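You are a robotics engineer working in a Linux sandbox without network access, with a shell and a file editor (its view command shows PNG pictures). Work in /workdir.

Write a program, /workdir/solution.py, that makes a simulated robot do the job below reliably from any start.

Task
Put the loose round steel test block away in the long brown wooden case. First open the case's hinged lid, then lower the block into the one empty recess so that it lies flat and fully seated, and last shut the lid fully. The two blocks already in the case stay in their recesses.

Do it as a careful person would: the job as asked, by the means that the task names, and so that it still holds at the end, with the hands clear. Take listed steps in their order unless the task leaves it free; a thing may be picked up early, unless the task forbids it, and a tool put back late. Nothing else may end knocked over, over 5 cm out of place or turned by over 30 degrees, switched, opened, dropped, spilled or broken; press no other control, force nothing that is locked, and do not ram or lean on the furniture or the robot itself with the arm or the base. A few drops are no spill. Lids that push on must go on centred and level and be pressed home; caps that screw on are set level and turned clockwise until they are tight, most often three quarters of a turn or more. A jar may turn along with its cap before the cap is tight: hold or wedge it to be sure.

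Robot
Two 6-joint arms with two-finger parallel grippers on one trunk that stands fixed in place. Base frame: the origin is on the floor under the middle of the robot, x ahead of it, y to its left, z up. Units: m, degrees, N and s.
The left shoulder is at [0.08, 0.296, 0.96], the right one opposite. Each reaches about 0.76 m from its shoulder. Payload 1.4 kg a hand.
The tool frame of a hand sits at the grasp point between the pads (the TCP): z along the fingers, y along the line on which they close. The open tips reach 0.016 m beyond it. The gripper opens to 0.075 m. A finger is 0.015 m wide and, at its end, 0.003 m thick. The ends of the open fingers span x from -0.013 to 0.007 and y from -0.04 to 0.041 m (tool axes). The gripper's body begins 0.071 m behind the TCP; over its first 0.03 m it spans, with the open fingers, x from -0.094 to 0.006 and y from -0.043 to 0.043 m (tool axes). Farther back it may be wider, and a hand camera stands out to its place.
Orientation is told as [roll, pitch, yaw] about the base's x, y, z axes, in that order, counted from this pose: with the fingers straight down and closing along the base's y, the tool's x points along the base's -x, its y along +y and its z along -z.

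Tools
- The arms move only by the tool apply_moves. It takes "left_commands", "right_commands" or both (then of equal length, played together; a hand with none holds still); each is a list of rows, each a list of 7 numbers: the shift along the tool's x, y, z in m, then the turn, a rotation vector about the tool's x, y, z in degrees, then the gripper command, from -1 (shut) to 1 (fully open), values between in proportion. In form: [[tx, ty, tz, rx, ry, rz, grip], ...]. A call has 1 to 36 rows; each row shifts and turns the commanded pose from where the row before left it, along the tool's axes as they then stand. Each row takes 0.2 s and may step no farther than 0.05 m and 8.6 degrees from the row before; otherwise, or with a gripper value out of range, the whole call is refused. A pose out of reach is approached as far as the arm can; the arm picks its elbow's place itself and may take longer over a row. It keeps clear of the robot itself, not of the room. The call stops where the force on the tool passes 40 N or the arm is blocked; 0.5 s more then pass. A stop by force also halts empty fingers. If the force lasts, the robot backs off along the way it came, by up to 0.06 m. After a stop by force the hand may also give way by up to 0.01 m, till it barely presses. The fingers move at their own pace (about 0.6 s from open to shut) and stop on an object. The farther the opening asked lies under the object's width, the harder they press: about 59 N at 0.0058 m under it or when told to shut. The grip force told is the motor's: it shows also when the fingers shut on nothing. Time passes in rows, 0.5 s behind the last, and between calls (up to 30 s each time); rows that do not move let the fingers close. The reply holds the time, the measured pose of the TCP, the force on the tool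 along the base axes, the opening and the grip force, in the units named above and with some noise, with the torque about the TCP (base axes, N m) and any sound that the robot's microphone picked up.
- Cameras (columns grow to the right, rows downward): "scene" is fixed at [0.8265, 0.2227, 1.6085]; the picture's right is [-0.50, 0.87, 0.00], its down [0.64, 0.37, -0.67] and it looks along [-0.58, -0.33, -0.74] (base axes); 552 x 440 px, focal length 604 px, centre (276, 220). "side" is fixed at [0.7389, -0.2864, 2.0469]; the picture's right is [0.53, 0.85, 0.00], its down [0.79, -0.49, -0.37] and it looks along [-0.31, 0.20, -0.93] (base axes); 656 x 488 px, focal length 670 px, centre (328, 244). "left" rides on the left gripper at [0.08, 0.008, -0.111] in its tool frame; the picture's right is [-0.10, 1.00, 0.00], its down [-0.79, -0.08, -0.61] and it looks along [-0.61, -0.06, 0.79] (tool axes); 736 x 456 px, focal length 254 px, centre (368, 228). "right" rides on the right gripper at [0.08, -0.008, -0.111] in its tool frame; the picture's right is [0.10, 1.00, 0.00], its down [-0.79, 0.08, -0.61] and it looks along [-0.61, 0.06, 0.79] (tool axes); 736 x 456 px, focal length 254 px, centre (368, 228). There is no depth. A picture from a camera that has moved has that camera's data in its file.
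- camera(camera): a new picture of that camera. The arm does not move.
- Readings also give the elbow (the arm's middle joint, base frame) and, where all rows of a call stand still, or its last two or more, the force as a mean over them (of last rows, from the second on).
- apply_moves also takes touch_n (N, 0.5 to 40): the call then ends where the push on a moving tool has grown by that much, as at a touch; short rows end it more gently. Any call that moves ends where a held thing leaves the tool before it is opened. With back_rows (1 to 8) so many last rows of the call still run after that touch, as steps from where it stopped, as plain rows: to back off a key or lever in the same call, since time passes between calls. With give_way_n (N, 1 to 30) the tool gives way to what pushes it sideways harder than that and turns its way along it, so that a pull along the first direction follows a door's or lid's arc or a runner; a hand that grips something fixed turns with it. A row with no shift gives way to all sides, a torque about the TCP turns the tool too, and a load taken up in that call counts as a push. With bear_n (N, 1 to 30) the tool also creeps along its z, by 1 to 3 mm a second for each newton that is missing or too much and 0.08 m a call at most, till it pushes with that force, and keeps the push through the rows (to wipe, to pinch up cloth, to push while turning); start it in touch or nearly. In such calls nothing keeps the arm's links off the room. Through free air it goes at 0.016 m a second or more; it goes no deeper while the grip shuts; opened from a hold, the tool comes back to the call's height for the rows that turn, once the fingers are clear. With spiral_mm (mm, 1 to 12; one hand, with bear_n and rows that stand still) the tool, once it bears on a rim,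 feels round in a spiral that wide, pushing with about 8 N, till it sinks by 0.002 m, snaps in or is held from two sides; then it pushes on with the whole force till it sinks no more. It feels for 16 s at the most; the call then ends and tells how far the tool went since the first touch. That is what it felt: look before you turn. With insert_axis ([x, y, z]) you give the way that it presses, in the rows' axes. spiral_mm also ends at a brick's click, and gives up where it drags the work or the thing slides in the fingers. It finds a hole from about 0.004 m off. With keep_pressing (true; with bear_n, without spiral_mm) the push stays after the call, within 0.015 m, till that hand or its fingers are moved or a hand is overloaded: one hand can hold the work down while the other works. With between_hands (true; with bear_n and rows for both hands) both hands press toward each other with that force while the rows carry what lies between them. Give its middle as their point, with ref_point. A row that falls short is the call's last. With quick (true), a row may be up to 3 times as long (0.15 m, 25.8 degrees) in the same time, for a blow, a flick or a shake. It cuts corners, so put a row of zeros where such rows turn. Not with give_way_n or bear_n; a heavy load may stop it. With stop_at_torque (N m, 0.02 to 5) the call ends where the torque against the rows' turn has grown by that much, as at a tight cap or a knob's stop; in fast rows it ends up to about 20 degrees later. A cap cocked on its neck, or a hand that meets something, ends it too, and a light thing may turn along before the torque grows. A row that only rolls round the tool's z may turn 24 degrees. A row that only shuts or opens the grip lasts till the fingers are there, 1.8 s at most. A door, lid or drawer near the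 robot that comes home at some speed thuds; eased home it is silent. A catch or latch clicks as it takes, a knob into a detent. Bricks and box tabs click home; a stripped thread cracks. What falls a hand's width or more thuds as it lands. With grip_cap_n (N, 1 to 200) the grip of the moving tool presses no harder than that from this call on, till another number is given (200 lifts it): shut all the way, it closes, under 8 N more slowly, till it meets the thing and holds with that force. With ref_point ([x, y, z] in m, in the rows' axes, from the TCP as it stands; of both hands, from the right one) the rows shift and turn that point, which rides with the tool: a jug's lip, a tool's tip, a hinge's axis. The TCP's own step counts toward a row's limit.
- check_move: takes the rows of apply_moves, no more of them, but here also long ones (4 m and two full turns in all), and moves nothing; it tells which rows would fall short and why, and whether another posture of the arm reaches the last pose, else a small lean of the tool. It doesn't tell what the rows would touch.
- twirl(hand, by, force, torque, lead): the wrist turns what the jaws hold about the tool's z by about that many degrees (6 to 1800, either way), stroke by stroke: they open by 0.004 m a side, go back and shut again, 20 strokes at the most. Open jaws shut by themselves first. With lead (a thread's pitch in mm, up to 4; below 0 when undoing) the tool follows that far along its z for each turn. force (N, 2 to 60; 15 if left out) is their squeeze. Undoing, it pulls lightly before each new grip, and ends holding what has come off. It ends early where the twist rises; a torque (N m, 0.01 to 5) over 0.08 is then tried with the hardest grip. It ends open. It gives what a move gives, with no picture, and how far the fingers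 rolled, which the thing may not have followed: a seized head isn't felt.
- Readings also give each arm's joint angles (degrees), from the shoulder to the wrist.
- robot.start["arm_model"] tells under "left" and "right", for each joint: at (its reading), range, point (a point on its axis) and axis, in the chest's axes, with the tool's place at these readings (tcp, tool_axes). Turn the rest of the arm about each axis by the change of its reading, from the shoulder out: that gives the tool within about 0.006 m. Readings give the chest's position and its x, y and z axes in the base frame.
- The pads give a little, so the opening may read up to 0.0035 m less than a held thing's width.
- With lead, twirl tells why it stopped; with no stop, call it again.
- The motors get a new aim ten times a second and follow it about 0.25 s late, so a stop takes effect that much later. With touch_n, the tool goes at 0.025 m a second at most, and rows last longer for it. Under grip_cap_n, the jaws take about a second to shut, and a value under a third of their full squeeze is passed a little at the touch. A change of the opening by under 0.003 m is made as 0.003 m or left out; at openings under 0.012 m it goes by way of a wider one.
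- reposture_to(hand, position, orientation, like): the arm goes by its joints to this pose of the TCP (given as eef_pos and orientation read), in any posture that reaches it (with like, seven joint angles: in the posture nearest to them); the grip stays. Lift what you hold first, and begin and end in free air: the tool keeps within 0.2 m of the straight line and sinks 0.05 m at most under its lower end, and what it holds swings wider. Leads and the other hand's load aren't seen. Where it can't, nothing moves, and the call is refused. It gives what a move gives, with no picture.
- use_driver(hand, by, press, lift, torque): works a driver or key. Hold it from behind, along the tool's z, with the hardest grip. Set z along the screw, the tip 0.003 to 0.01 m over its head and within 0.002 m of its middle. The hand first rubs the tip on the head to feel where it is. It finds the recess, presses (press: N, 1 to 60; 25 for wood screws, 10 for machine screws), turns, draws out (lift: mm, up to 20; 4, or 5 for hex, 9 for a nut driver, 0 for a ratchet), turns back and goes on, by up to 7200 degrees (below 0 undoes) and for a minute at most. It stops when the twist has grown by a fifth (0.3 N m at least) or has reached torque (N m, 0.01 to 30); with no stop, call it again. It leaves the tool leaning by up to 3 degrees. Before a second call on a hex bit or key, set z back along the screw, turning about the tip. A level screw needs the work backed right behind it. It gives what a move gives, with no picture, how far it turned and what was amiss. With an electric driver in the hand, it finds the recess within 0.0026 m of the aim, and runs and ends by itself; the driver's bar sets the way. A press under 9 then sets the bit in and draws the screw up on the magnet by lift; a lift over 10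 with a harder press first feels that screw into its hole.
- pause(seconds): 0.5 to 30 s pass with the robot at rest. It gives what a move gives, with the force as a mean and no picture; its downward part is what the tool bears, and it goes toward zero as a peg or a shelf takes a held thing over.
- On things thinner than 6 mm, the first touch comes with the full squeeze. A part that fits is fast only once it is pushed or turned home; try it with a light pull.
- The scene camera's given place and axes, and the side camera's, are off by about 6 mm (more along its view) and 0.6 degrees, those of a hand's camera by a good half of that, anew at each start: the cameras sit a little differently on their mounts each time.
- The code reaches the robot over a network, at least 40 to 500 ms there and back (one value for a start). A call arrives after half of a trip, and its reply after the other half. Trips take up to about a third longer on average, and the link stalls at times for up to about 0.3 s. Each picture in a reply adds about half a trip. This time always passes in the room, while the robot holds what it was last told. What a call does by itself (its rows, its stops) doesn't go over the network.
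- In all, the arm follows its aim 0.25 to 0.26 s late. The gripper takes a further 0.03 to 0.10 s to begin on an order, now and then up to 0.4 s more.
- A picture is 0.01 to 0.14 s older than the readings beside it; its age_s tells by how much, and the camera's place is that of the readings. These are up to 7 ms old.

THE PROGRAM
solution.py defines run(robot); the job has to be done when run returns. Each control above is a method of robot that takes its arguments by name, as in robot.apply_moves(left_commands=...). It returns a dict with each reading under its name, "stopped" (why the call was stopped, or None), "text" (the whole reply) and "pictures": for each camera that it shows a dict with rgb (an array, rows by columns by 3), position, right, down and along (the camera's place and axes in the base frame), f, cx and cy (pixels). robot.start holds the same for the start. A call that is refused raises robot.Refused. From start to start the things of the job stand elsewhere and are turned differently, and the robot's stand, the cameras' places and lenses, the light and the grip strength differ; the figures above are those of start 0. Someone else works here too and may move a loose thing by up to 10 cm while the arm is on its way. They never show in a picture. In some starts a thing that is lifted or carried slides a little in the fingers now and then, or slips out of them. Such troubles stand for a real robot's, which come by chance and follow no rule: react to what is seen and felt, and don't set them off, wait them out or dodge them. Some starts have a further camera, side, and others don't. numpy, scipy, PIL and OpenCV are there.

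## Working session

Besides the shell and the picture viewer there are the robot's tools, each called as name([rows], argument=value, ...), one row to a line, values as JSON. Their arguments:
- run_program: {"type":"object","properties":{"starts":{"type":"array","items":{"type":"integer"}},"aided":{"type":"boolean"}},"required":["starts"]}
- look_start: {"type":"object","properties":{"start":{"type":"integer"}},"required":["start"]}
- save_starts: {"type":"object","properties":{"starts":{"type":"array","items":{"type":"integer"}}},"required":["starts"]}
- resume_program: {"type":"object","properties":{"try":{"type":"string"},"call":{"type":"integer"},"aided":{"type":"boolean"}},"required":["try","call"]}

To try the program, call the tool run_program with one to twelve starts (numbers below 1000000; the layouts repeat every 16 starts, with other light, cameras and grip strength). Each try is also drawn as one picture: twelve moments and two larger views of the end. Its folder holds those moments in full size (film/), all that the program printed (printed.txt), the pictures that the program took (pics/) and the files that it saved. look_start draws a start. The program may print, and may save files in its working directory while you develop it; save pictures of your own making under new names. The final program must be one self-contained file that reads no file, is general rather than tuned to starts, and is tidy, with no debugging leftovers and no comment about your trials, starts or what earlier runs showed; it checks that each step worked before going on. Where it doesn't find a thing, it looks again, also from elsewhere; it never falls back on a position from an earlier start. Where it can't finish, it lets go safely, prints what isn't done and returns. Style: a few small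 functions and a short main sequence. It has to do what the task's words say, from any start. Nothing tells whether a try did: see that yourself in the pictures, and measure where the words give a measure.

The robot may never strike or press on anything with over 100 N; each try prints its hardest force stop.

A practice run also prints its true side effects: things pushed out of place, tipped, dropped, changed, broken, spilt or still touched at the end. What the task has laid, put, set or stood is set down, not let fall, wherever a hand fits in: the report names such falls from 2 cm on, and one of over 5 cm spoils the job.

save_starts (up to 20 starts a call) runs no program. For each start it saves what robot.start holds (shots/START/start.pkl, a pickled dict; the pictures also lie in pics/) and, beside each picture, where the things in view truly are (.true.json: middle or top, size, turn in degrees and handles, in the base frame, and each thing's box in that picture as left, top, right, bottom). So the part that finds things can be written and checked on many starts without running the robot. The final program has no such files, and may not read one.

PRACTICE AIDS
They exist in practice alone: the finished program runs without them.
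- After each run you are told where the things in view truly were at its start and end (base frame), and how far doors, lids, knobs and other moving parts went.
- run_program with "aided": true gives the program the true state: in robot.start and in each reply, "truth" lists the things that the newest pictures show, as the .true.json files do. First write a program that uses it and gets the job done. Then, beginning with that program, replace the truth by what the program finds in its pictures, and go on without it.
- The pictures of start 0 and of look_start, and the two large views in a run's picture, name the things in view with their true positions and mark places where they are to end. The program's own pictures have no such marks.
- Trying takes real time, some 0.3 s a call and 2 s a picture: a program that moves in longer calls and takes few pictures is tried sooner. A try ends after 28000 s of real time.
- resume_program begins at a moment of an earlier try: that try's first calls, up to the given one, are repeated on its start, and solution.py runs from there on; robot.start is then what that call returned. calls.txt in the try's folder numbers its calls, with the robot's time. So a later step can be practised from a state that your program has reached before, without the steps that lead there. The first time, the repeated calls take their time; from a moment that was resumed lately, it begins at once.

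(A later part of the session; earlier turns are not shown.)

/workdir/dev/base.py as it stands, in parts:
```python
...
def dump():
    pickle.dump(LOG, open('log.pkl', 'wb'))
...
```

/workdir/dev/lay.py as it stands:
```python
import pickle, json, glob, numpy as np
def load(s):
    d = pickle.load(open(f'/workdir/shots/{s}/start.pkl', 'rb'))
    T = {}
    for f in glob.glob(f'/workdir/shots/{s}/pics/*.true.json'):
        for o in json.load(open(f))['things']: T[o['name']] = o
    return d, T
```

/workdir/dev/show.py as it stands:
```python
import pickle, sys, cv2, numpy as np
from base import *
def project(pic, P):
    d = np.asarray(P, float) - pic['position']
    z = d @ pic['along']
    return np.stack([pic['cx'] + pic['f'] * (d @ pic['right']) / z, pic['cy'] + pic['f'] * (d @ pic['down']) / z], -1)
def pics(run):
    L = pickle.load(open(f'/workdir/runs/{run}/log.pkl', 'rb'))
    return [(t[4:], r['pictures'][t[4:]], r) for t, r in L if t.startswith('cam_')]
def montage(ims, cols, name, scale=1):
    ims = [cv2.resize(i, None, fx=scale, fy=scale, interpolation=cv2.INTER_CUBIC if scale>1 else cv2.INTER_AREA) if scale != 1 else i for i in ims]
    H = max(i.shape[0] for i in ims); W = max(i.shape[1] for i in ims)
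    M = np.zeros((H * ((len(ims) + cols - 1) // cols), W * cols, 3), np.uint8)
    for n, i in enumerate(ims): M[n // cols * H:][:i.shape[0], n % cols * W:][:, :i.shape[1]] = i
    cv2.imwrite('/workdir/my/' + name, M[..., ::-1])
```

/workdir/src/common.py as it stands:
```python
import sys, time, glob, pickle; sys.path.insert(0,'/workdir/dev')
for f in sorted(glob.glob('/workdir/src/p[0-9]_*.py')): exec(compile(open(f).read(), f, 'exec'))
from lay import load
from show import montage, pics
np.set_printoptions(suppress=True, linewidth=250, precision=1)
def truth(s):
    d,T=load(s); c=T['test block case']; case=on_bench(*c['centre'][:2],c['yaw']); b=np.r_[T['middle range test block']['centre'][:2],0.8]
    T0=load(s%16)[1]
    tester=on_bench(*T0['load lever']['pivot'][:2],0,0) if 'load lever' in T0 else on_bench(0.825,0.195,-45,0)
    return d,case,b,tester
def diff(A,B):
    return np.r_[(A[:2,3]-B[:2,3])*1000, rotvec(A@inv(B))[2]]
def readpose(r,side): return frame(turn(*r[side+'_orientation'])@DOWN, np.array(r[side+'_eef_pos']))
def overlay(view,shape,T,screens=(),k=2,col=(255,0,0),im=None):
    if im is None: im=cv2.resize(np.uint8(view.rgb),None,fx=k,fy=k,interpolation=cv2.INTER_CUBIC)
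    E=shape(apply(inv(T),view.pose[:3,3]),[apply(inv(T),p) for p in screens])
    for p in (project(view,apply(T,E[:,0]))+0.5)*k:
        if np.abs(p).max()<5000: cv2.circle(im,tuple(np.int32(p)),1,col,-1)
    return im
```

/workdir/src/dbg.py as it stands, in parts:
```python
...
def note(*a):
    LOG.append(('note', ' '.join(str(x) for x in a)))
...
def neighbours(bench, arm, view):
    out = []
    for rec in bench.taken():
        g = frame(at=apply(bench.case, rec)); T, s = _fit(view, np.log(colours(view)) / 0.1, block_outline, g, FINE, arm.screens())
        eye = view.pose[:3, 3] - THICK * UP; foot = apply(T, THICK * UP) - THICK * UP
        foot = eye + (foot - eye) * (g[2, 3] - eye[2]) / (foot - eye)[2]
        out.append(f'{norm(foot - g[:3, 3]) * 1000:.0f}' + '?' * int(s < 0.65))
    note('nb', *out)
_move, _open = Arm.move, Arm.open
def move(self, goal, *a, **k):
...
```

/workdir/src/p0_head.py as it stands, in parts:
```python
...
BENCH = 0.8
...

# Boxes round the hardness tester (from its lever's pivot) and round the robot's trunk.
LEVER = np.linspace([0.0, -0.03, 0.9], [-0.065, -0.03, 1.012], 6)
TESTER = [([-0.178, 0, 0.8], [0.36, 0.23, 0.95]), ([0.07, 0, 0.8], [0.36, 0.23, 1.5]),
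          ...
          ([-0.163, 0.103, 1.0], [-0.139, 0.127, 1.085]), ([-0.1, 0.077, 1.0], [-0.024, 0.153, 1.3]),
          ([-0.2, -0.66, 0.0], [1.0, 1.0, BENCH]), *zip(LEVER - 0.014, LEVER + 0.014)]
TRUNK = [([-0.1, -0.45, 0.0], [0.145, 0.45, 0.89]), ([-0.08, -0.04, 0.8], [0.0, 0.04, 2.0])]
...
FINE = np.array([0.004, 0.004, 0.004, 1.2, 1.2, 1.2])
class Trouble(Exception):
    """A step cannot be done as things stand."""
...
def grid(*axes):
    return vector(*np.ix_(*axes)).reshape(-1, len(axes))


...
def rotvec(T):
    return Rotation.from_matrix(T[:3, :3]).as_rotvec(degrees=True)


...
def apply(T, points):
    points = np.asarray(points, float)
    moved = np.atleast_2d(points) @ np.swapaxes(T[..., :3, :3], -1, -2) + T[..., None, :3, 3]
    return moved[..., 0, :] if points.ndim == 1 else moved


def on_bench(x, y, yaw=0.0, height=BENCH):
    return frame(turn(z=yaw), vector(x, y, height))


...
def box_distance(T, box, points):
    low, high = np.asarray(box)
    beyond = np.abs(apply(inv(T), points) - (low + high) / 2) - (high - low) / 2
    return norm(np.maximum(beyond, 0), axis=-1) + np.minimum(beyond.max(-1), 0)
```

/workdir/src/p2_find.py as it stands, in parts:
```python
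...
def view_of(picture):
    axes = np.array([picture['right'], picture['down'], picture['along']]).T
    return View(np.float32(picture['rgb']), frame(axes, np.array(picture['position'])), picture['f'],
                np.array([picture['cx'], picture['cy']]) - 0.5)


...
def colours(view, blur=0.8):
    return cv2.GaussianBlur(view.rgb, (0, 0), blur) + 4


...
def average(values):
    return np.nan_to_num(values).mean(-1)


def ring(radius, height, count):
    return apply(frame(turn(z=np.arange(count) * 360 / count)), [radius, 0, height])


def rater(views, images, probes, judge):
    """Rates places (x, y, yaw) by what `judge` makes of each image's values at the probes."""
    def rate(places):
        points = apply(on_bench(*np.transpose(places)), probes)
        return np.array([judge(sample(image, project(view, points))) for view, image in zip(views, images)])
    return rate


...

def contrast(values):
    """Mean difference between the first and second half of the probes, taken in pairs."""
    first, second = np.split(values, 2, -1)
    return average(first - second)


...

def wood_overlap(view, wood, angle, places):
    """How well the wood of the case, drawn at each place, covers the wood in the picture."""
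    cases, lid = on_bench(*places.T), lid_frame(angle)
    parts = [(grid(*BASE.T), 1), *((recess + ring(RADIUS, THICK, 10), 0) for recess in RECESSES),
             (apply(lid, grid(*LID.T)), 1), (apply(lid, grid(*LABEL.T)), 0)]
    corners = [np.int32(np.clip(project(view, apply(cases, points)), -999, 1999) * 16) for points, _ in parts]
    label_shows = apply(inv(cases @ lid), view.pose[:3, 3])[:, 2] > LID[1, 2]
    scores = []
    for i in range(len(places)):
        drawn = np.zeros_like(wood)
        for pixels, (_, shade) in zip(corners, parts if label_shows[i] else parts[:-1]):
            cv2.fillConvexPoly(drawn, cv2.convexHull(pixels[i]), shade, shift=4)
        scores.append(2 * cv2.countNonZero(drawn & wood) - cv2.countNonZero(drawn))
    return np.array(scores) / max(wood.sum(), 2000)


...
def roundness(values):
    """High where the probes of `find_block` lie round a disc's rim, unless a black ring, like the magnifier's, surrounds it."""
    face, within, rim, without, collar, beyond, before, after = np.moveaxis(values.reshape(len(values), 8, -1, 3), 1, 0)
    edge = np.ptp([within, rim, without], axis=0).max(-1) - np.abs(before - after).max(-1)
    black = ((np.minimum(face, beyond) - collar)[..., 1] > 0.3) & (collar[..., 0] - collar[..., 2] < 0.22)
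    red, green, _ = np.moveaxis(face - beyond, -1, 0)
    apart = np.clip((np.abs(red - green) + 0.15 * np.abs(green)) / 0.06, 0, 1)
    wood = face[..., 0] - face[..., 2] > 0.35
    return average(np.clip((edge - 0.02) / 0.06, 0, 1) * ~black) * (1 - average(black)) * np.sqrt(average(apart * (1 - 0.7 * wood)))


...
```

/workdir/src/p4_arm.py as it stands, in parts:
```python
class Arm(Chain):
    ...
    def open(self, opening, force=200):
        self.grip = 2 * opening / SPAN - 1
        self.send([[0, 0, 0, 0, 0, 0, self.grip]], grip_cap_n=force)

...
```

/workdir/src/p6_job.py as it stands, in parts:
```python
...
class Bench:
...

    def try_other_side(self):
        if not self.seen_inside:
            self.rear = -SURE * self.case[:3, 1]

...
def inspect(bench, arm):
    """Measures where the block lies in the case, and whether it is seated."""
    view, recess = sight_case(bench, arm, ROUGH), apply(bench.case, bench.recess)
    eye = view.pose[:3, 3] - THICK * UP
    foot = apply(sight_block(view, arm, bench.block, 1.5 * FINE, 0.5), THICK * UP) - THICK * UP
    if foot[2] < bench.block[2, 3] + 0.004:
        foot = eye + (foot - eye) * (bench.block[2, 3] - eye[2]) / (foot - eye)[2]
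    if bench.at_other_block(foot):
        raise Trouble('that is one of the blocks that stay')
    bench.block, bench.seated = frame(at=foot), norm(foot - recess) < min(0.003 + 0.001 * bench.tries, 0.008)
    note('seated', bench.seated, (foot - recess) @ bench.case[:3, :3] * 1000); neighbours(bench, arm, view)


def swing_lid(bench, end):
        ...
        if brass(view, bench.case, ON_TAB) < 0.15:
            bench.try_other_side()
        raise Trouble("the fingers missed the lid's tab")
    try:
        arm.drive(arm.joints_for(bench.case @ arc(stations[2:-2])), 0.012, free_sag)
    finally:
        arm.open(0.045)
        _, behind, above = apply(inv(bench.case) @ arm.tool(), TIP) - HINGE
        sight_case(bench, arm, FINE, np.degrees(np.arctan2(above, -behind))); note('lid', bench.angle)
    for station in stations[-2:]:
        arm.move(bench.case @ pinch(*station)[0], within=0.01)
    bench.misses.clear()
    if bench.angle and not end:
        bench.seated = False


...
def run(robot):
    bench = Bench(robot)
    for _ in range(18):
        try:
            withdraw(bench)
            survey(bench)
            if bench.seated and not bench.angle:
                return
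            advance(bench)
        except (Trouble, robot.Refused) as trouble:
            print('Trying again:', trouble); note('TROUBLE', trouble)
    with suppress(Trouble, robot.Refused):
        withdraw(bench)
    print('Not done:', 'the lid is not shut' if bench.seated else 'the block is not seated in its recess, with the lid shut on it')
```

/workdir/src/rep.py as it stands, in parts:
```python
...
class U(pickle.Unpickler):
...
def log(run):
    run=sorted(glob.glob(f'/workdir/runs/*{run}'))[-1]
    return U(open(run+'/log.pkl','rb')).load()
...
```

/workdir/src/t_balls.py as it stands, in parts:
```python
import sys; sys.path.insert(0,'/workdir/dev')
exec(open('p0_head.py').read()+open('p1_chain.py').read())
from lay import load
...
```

View /workdir/my/tst.png

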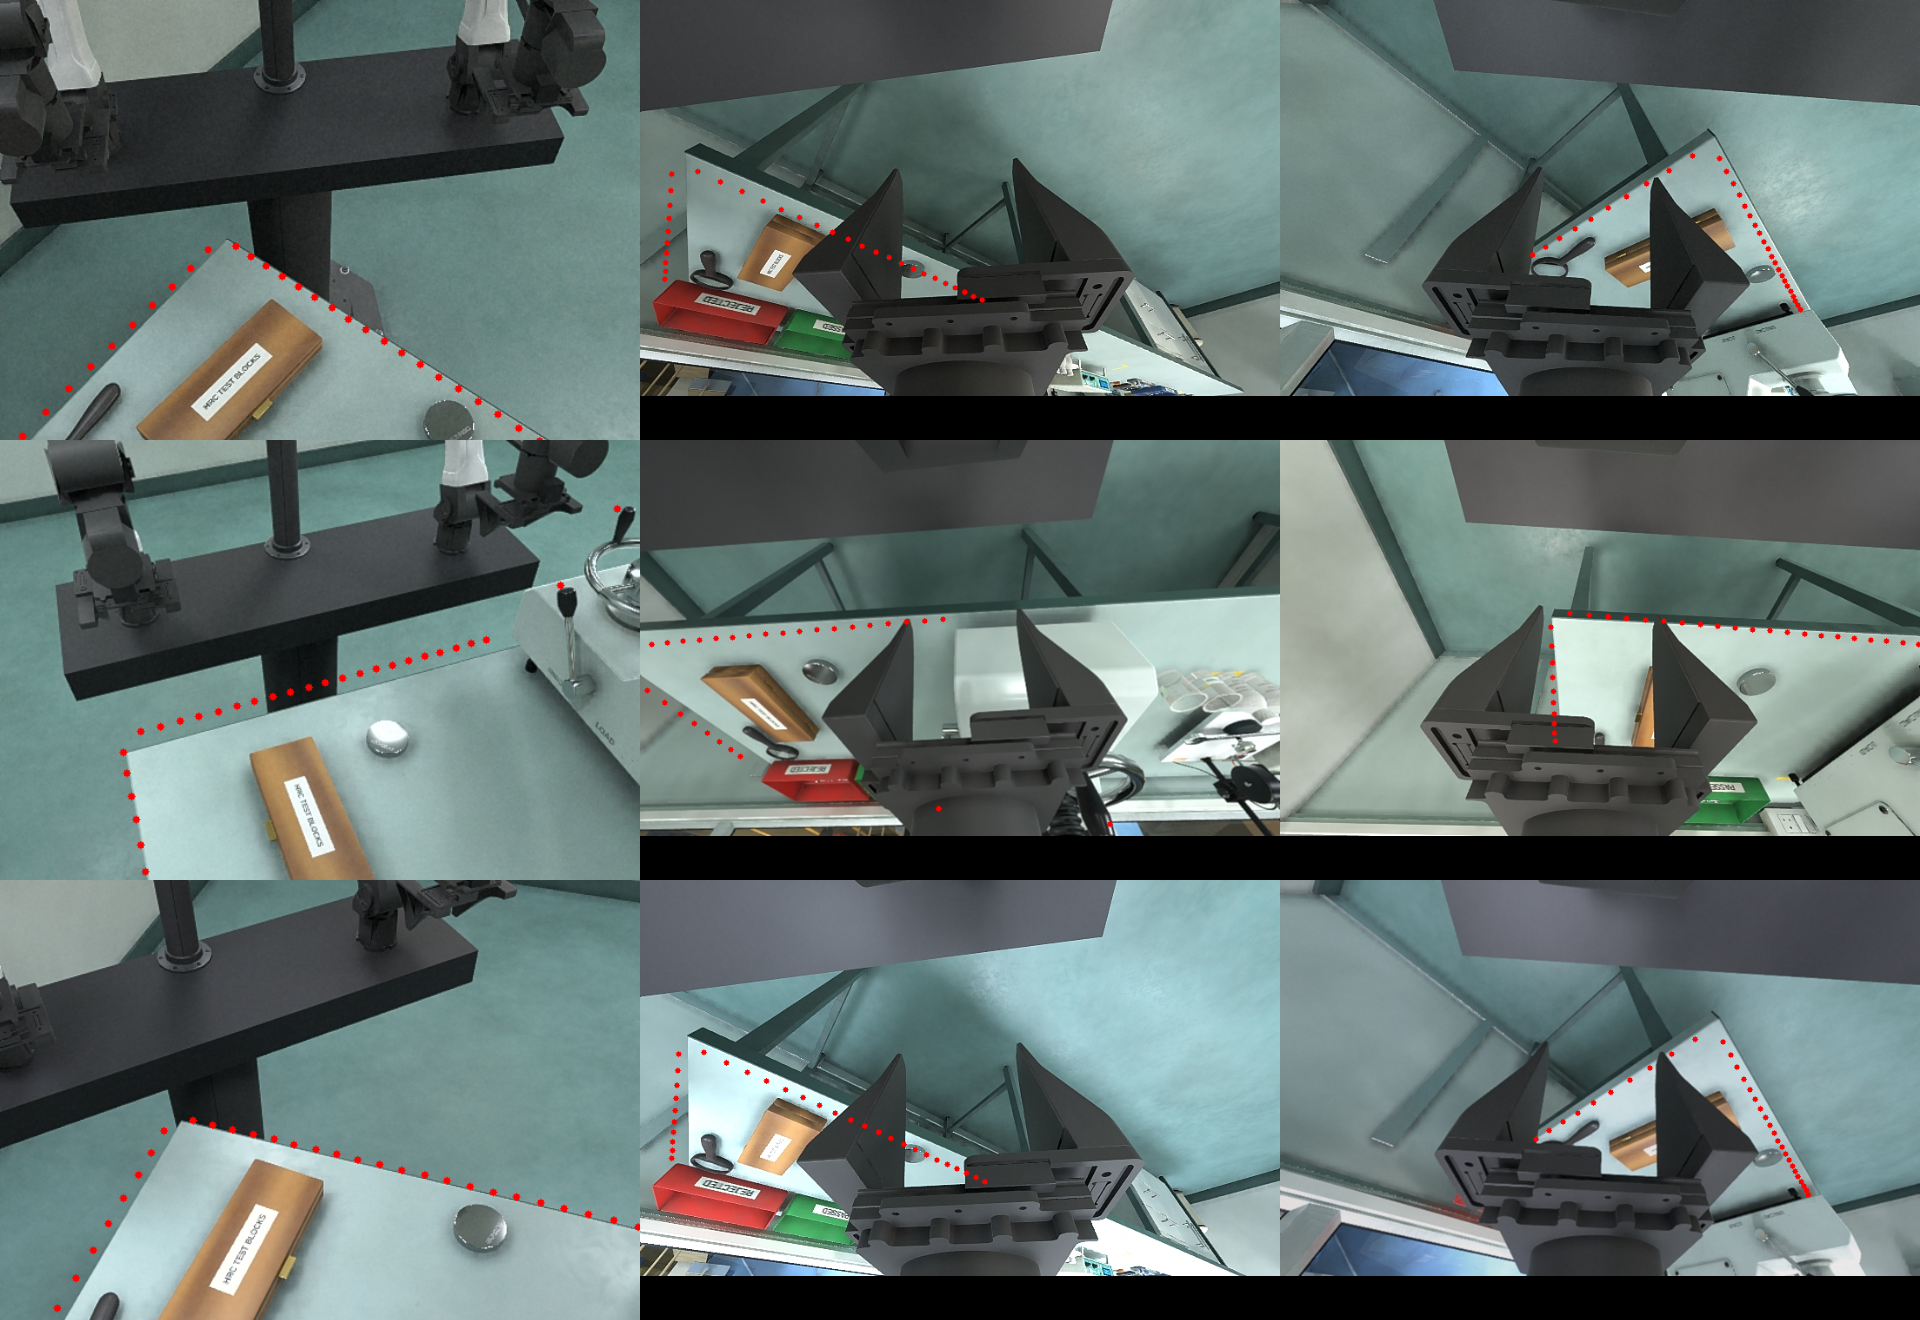

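```bash
cd /workdir/src; cat > t_tester5.py <<'E'
exec(open('common.py').read())
from rep import U
import os
D={}
for run in [r for r in sorted(glob.glob('/workdir/runs/*_start*')) if os.path.exists(r+'/log.pkl') and int(r.split('/')[-1][:3])>=12]:
    s=int(run.split('start')[1])
    if ('r',s) in D: continue
    L=U(open(run+'/log.pkl','rb')).load(); V={}
    for k,r in L:
        if k.startswith('cam_') and k[4:] not in V: V[k[4:]]=r['pictures'][k[4:]]
        if len({'scene','left','right'}&set(V))==3: break
    if len({'scene','left','right'}&set(V))==3: D['r',s]=V
for s in range(56): D['s',s]=load(s)[0]['pictures']
TT={}
for s in range(16):
    T0=load(s)[1]; TT[s]=on_bench(*T0['load lever']['pivot'][:2],0,0) if 'load lever' in T0 else on_bench(0.825,0.195,-45,0)
pickle.dump((D,TT),open('/workdir/my/tester.pkl','wb')); print(len(D)); print({s:np.r_[T[:2,3]*1000,rotvec(T)[2]] for s,T in TT.items()})
E
python3 t_tester5.py
cat > t_tester6.py <<'E'
exec(open('common.py').read())
from multiprocessing import Pool
exec(open(sys.argv[1]).read())
cv2.setNumThreads(1)
D,TT=pickle.load(open('/workdir/my/tester.pkl','rb'))
_s=search; last=[]
def search(*a):
    r=_s(*a); last.append(round(float(r[1]),2)); return r
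def job(key):
    V={k:view_of(p) for k,p in D[key].items()}; last.clear()
    fixed=[V['scene']]+([V['side']] if 'side' in V and 'side' in sys.argv else [])
    try: T=find_tester(fixed,[V['left'],V['right']])
    except Trouble: return key,np.full(3,999.),list(last)
    return key,diff(T,TT[key[1]%16]),list(last)
t=time.time()
with Pool(2) as p: R=p.map(job,list(D))
for kind in 'rs':
    E=np.array([np.abs(r[1]) for r in R if r[0][0]==kind]); print(kind,len(E),'med',np.median(E,0),'p90',np.percentile(E,90,axis=0),'minscore',min(r[2][-1] for r in R if r[0][0]==kind))
for k,e,l in R:
    if norm(e[:2])>33 or abs(e[2])>3: print(k,k[1]%16,e,l)
print(time.time()-t)
E
cat > ft1.py <<'E'
def find_tester(fixed, moving):
    """The tester's frame, from the edges of the bench and the tester's black parts."""
    front, right = grid([-0.19], np.linspace(-0.62, -0.02, 18), [0]), grid(np.linspace(-0.16, 0.2, 9), [-0.65], [0])
    edges, inward = np.r_[front, right], np.repeat([[1, 0, 0], [0, 1, 0]], [len(front), len(right)], 0)
    inward = inward * np.resize([0.012, 0.025, 0.045], len(edges))[:, None]
    pairs = [np.stack([edges + inward, edges - inward], 1)]
    for black, gap in [(LEVER[-1], 0.024)] * 2 + [([-0.062, 0.115, 1.08], 0.035), ([-0.151, 0.115, 1.05], 0.02)]:
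        pairs.append(black + np.stack([ring(gap, -BENCH, 6), ring(0.005, -BENCH, 6)], 1))
    probes = np.concatenate(pairs).transpose(1, 0, 2).reshape(-1, 3)
    on_edge = np.tile(np.arange(len(probes) // 2) < len(edges), 2)

    def judge(values):
        return contrast(np.clip(np.where(on_edge, values - 0.5, values - 0.25) / 0.3, 0, 1))

    places = grid(np.arange(0.4, 1.0, 0.02), np.arange(0.0, 0.6, 0.02), np.arange(-60, 61, 3))
    for views in (fixed + moving, fixed):
        reds = [colours(view, 1.5)[..., 0] for view in views]
        place, score = search(rater(views, [red / np.percentile(red, 85) for red in reds], probes, judge), places, [0.02, 0.02, 2])
        places = place + grid(*[np.arange(-3, 4)] * 3) * [0.008, 0.008, 1]
    return on_bench(*place, height=0)
E
echo > ft0.py; python3 t_tester6.py ft0.py; python3 t_tester6.py ft1.py
```

```text
121
{0: array([490., 285.,   0.]), 1: array([490., 285.,   0.]), 2: array([825., 195., -45.]), 3: array([490., 185.,   0.]), 4: array([490., 335.,   0.]), 5: array([540., 235.,   0.]), 6: array([540., 235.,   0.]), 7: array([490., 235.,   0.]), 8: array([490., 285.,   0.]), 9: array([490., 285.,   0.]), 10: array([540., 235.,   0.]), 11: array([490., 285.,   0.]), 12: array([490., 185.,   0.]), 13: array([490., 285.,   0.]), 14: array([540., 335.,   0.]), 15: array([490., 285.,   0.])}
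r 65 med [8.5 8.3 0.7] p90 [18.3 22.1  1.7] minscore 0.25
s 56 med [ 8.  10.6  0.8] p90 [23.8 53.   1.8] minscore 0.12
('r', 9) 9 [-20.  -60.7   1.1] [0.34, 0.26]
('r', 18) 2 [-437.5 -203.7   88.8] [0.29, 0.31]
('r', 328) 8 [-30.7 -19.    1. ] [0.44, 0.45]
('r', 331) 11 [ 24.3 -32.5   0.4] [0.41, 0.49]
('r', 450) 2 [-17.8  31.3   4.6] [0.24, 0.25]
('s', 8) 8 [ 7.3 81.   0.5] [0.42, 0.43]
('s', 17) 1 [ -5.8 149.2  -0.8] [0.5, 0.26]
('s', 18) 2 [-425.2 -204.2   87.5] [0.3, 0.29]
('s', 21) 5 [ 22.  -27.   -0.2] [0.54, 0.59]
('s', 27) 11 [ 25.3 -26.8  -0.8] [0.59, 0.61]
('s', 31) 15 [ -3.2 101.   -0.9] [0.43, 0.37]
('s', 39) 7 [ 8.  76.3  1.1] [0.57, 0.58]
('s', 55) 7 [999. 999. 999.] [0.45, 0.12]
50.32928705215454
r 65 med [8.  7.5 0.8] p90 [18.9 22.3  2.1] minscore 0.28
s 56 med [9.  8.1 0.4] p90 [19.2 28.6  1.5] minscore 0.27
('r', 9) 9 [-21.2 -55.    1.5] [0.37, 0.31]
('r', 18) 2 [-413.5 -205.    85.4] [0.22, 0.29]
('r', 331) 11 [ 22.8 -30.5   0.2] [0.38, 0.47]
('r', 450) 2 [-13.   15.2   3.3] [0.21, 0.28]
('r', 451) 3 [-46.5 105.5   5.5] [0.32, 0.33]
('s', 8) 8 [ 7.3 80.2  0.3] [0.43, 0.42]
('s', 17) 1 [ -9.  140.5  -0.4] [0.48, 0.27]
('s', 18) 2 [-426.3 -203.7   87. ] [0.34, 0.27]
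('s', 27) 11 [ 22.7 -25.   -1.4] [0.55, 0.59]
('s', 31) 15 [ -3.8 180.8  -1.1] [0.43, 0.33]
('s', 39) 7 [ 7.7 75.8  0.7] [0.56, 0.6]
('s', 45) 13 [ 25.3 -25.2  -0.8] [0.51, 0.54]
54.34150958061218
```

```bash
cd /workdir/src; cat > ft2.py <<'E'
import os
VAR=os.environ.get('VAR','')
def find_tester(fixed, moving):
    """The tester's frame, from the edges of the bench and the tester's black parts."""
    front, right = grid([-0.19], np.linspace(-0.62, -0.02, 18), [0]), grid(np.linspace(-0.16, 0.2, 18 if 'r' in VAR else 9), [-0.65], [0])
    edges, inward = np.r_[front, right], np.repeat([[1, 0, 0], [0, 1, 0]], [len(front), len(right)], 0)
    inward = inward * np.resize([0.012, 0.025, 0.045] if 'm' in VAR else [0.012,0.03], len(edges))[:, None]
    pairs = [np.stack([edges + inward, edges - inward], 1)]
    for black, gap in [(LEVER[-1], 0.024)] * 2 + [([-0.062, 0.115, 1.08], 0.035), ([-0.151, 0.115, 1.05], 0.02)]:
        pairs.append(black + np.stack([ring(gap, -BENCH, 6), ring(0.005, -BENCH, 6)], 1))
    probes = np.concatenate(pairs).transpose(1, 0, 2).reshape(-1, 3)
    on_edge = np.arange(len(probes) // 2) < len(edges)

    def judge(values):
        light, dark = np.split(values, 2, -1)
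        step = np.clip((light - dark) / (light + dark) / 0.15, -1, 1)
        edge = step * np.clip((np.maximum(light, dark) - 0.55) / 0.2, 0, 1)
        spot = np.clip((light - 0.25) / 0.3, 0, 1) - np.clip((dark - 0.25) / 0.3, 0, 1)
        return average(np.where(on_edge, edge, spot))

    places = grid(np.arange(0.4, 1.0, 0.02), np.arange(0.0, 0.6, 0.02), np.arange(-60, 61, 3))
    places = places[box_distance(on_bench(*places.T, height=0), ([-0.2, -0.66, 0.0], [1.0, 1.0, BENCH]), grid([0.1], [-0.45, 0, 0.45], [0.5])).min(1) > 0]
    for views in (fixed + moving, fixed):
        reds = [colours(view, 1.5)[..., 0] for view in views]
        place, score = search(rater(views, [red / np.percentile(red, 85) for red in reds], probes, judge), places, [0.02, 0.02, 2])
        places = place + grid(*[np.arange(-3, 4)] * 3) * [0.008, 0.008, 1]
    return on_bench(*place, height=0)
E
for v in m mr r; do echo $v; VAR=$v python3 t_tester6.py ft2.py; done
```

```text
m
r 65 med [7.8 7.  0.7] p90 [18.4 17.   1.7] minscore 0.37
s 56 med [7.7 7.7 0.7] p90 [20.  23.6  1.7] minscore 0.33
('r', 331) 11 [ 23.2 -31.2   0.4] [0.53, 0.58]
('s', 29) 13 [40.5 12.3 -3.4] [0.44, 0.45]
('s', 31) 15 [  9.2 -62.5  -2.5] [0.43, 0.33]
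('s', 39) 7 [ 7.8 76.2  1. ] [0.57, 0.61]
('s', 53) 5 [  4.7 -47.7  -1.6] [0.59, 0.42]
40.176084756851196
mr
r 65 med [8.8 7.  0.7] p90 [18.8 18.   1.7] minscore 0.27
s 56 med [7.8 7.5 0.9] p90 [18.9 21.3  1.9] minscore 0.28
('r', 29) 13 [42.7 12.8 -3.6] [0.49, 0.51]
('r', 331) 11 [ 23.2 -31.2   0.4] [0.45, 0.49]
('r', 451) 3 [-46.5 104.7   5.1] [0.38, 0.39]
('r', 467) 3 [10.2 52.2 -1.2] [0.44, 0.27]
('s', 29) 13 [37.5 13.7 -2.6] [0.5, 0.52]
('s', 31) 15 [  9.2 -62.3  -2.5] [0.45, 0.28]
('s', 39) 7 [ 7.8 75.7  0.4] [0.56, 0.62]
('s', 53) 5 [  4.7 -47.7  -1.7] [0.57, 0.36]
44.24064040184021
r
r 65 med [7.  8.8 0.5] p90 [18.8 19.8  1.6] minscore 0.29
s 56 med [8.8 6.7 0.6] p90 [19.8 19.6  1.5] minscore 0.27
('r', 323) 3 [-13.3  45.7   3.1] [0.42, 0.49]
('r', 331) 11 [ 23.2 -32.3   0.2] [0.46, 0.51]
('r', 451) 3 [ 5.8 59.  -0.1] [0.3, 0.29]
('s', 29) 13 [34.5  4.3 -1.6] [0.48, 0.5]
('s', 31) 15 [ 11.2 -79.   -2.5] [0.45, 0.27]
('s', 39) 7 [ 8.7 74.2  0.1] [0.55, 0.59]
43.42686462402344
```

```bash
cd /workdir/src; python3 - <<'E'
s=open('p2_find.py').read()
a=s.index('def contrast(values)'); b=s.index('def wood_overlap')
s=s[:a]+'''def find_tester(fixed, moving):
    """The tester's frame, from the edges of the light bench and the tester's black parts."""
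    front, right = grid([-0.19], np.linspace(-0.62, -0.02, 18), [0]), grid(np.linspace(-0.16, 0.2, 9), [-0.65], [0])
    gaps = np.c_[0.012, 0.025, 0.045].T
    pairs = [np.stack([edge + inward, edge - inward], 1)
             for edge, inward in ((front, np.tile(gaps * [1, 0, 0], (6, 1))), (right, np.tile(gaps * [0, 1, 0], (3, 1))))]
    for black, gap in [(LEVER[-1], 0.024)] * 2 + [([-0.062, 0.115, 1.08], 0.035), ([-0.151, 0.115, 1.05], 0.02)]:
        pairs.append(black + np.stack([ring(gap, -BENCH, 6), ring(0.005, -BENCH, 6)], 1))
    probes = np.concatenate(pairs).transpose(1, 0, 2).reshape(-1, 3)

    def judge(values):
        light, dark = np.split(values, 2, -1)
        edge = np.clip((light - dark) / (light + dark) / 0.15, -1, 1) * ramp(np.maximum(light, dark), 0.55, 0.75)
        spot = ramp(light, 0.25, 0.55) - ramp(dark, 0.25, 0.55)
        return average(np.where(np.arange(light.shape[-1]) < len(front) + len(right), edge, spot))

    places = grid(np.arange(0.4, 1.0, 0.02), np.arange(0.0, 0.6, 0.02), np.arange(-60, 61, 3))
    robot = grid([0.1], [-0.45, 0, 0.45], [0.5])
    places = places[box_distance(on_bench(*places.T, height=0), TABLE, robot).min(1) > 0]
    for views in (fixed + moving, fixed):
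        reds = [colours(view, 1.5)[..., 0] for view in views]
        place, score = search(rater(views, [red / np.percentile(red, 85) for red in reds], probes, judge), places, [0.02, 0.02, 2])
        places = place + grid(*[np.arange(-3, 4)] * 3) * [0.008, 0.008, 1]
    if score < 0.15:
        raise Trouble('the bench and the tester are not to be seen')
    return on_bench(*place, height=0)


'''+s[b:]
s=s.replace('''def ring(radius''','''def ramp(values, low, high):
    return np.clip((values - low) / (high - low), 0, 1)


def ring(radius''')
s=s.replace("apart = np.clip((np.abs(red - green) + 0.15 * np.abs(green)) / 0.06, 0, 1)","apart = ramp(np.abs(red - green) + 0.15 * np.abs(green), 0, 0.06)")
s=s.replace("np.clip((edge - 0.02) / 0.06, 0, 1)","ramp(edge, 0.02, 0.08)")
open('p2_find.py','w').write(s)
s=open('p0_head.py').read()
s=s.replace("""# Boxes round the hardness tester (from its lever's pivot) and round the robot's trunk.
""","""# Boxes round the bench and the hardness tester (from its lever's pivot), the robot's trunk and a parked arm.
TABLE = ([-0.2, -0.66, 0.0], [1.0, 1.0, BENCH])
""").replace("          ([-0.2, -0.66, 0.0], [1.0, 1.0, BENCH]), *zip(","          TABLE, *zip(")
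open('p0_head.py','w').write(s)
E
python3 t_tester6.py ft0.py; python3 t_tester6.py ft0.py side
```

```text
r 65 med [7.8 7.  0.7] p90 [18.4 17.   1.7] minscore 0.37
s 56 med [7.7 7.7 0.7] p90 [20.  23.6  1.7] minscore 0.33
('r', 331) 11 [ 23.2 -31.2   0.4] [0.53, 0.58]
('s', 29) 13 [40.5 12.3 -3.4] [0.44, 0.45]
('s', 31) 15 [  9.2 -62.5  -2.5] [0.43, 0.33]
('s', 39) 7 [ 7.8 76.2  1. ] [0.57, 0.61]
('s', 53) 5 [  4.7 -47.7  -1.6] [0.59, 0.42]
41.90390872955322
r 65 med [5.8 5.2 0.5] p90 [15.  13.7  1.6] minscore 0.46
s 56 med [6.1 4.9 0.5] p90 [11.3 10.   1.1] minscore 0.41
('r', 331) 11 [ 23.2 -31.2   0.4] [0.53, 0.58]
48.71854090690613
```

```bash
cd /workdir/src; python3 - <<'E'
s=open('p6_job.py').read()
s=s.replace("""
    note('seated', bench.seated, (foot - recess) @ bench.case[:3, :3] * 1000); neighbours(bench, arm, view)""","")
s=s.replace("; note('lid', bench.angle)","").replace("; note('TROUBLE', trouble)","")
s=s.replace("""    def try_other_side(self):
""","""    def done(self):
        return self.seated and not self.angle

    def try_other_side(self):
        \"\"\"Takes the shut case to be the other way round, unless its inside has been seen.\"\"\"
""")
s=s.replace("            if bench.seated and not bench.angle:\n","            if bench.done():\n")
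s=s.replace("""    print('Not done:', 'the lid is not shut' if bench.seated else 'the block is not seated in its recess, with the lid shut on it')
""","""    if not bench.done():
        print('Not done:', 'shutting the lid' if bench.seated else 'seating the block in its recess and shutting the lid on it')
""")
open('p6_job.py','w').write(s)
s=open('dbg.py').read()
s=s.replace("_move, _open = Arm","""_sc, _insp, _LAST = sight_case, inspect, [None]
def sight_case(bench, arm, slack, lid_near=None):
    _LAST[0] = _sc(bench, arm, slack, lid_near)
    if lid_near is not None and slack is FINE: note('lid', bench.angle)
    return _LAST[0]
def inspect(bench, arm):
    _insp(bench, arm)
    note('seated', bench.seated, (bench.block[:3, 3] - apply(bench.case, bench.recess)) @ bench.case[:3, :3] * 1000); neighbours(bench, arm, _LAST[0])
_print = print
def print(*a):
    _print(*a)
    if a[0] == 'Trying again:': note('TROUBLE', a[1])
_move, _open = Arm""")
open('dbg.py','w').write(s)
E
cat p[0-9]_*.py > /tmp/final.py; cat > unused.py <<'E'
import ast,sys,collections
src=open(sys.argv[1]).read(); t=ast.parse(src)
loads=collections.Counter(n.id for n in ast.walk(t) if isinstance(n,ast.Name) and isinstance(n.ctx,ast.Load))
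attrs=collections.Counter(n.attr for n in ast.walk(t) if isinstance(n,ast.Attribute) and isinstance(n.ctx,ast.Load))
for n in t.body:
    names=[n.name] if isinstance(n,(ast.FunctionDef,ast.ClassDef)) else [x.id for x in ast.walk(n) if isinstance(x,ast.Name) and isinstance(x.ctx,ast.Store)] if isinstance(n,ast.Assign) else [(a.asname or a.name) for a in n.names] if isinstance(n,(ast.Import,ast.ImportFrom)) else []
    for m in names:
        if not loads[m]: print('unused global',m)
    if isinstance(n,ast.ClassDef):
        for f in n.body:
            if isinstance(f,ast.FunctionDef) and not attrs[f.name] and f.name!='__init__': print('unused method',f.name)
for n in ast.walk(t):
    if isinstance(n,ast.Attribute) and isinstance(n.ctx,ast.Store) and not attrs[n.attr]: print('unused attr',n.attr)
    if isinstance(n,ast.FunctionDef):
        st={x.id for x in ast.walk(n) if isinstance(x,ast.Name) and isinstance(x.ctx,ast.Store)}|{a.arg for a in n.args.args}
        ld={x.id for x in ast.walk(n) if isinstance(x,ast.Name) and isinstance(x.ctx,ast.Load)}
        if st-ld-{'_'}: print(n.name,'unused',st-ld-{'_'})
print(max(map(len,src.split('\n'))), sum(len(l)>120 for l in src.split('\n')), src.count('\n'))
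E
python3 unused.py /tmp/final.py; awk 'length>120{print FILENAME": "FNR": "length}' p[0-9]_*.py; grep -n "note(" p[0-9]_*.py
```

```text
unused global run
138 17 986
p1_chain.py: 60: 121
p2_find.py: 33: 123
p2_find.py: 35: 129
p2_find.py: 73: 122
p2_find.py: 89: 131
p2_find.py: 131: 125
p2_find.py: 141: 128
p3_fit.py: 89: 128
p3_fit.py: 97: 128
p3_fit.py: 106: 124
p4_arm.py: 109: 123
p5_plan.py: 39: 138
p5_plan.py: 58: 121
p5_plan.py: 89: 136
p5_plan.py: 94: 122
p6_job.py: 37: 127
p6_job.py: 286: 128
p4_arm.py:8:        self.note(robot.start)
p4_arm.py:16:    def note(self, reply):
p4_arm.py:32:            self.note(reply)
```

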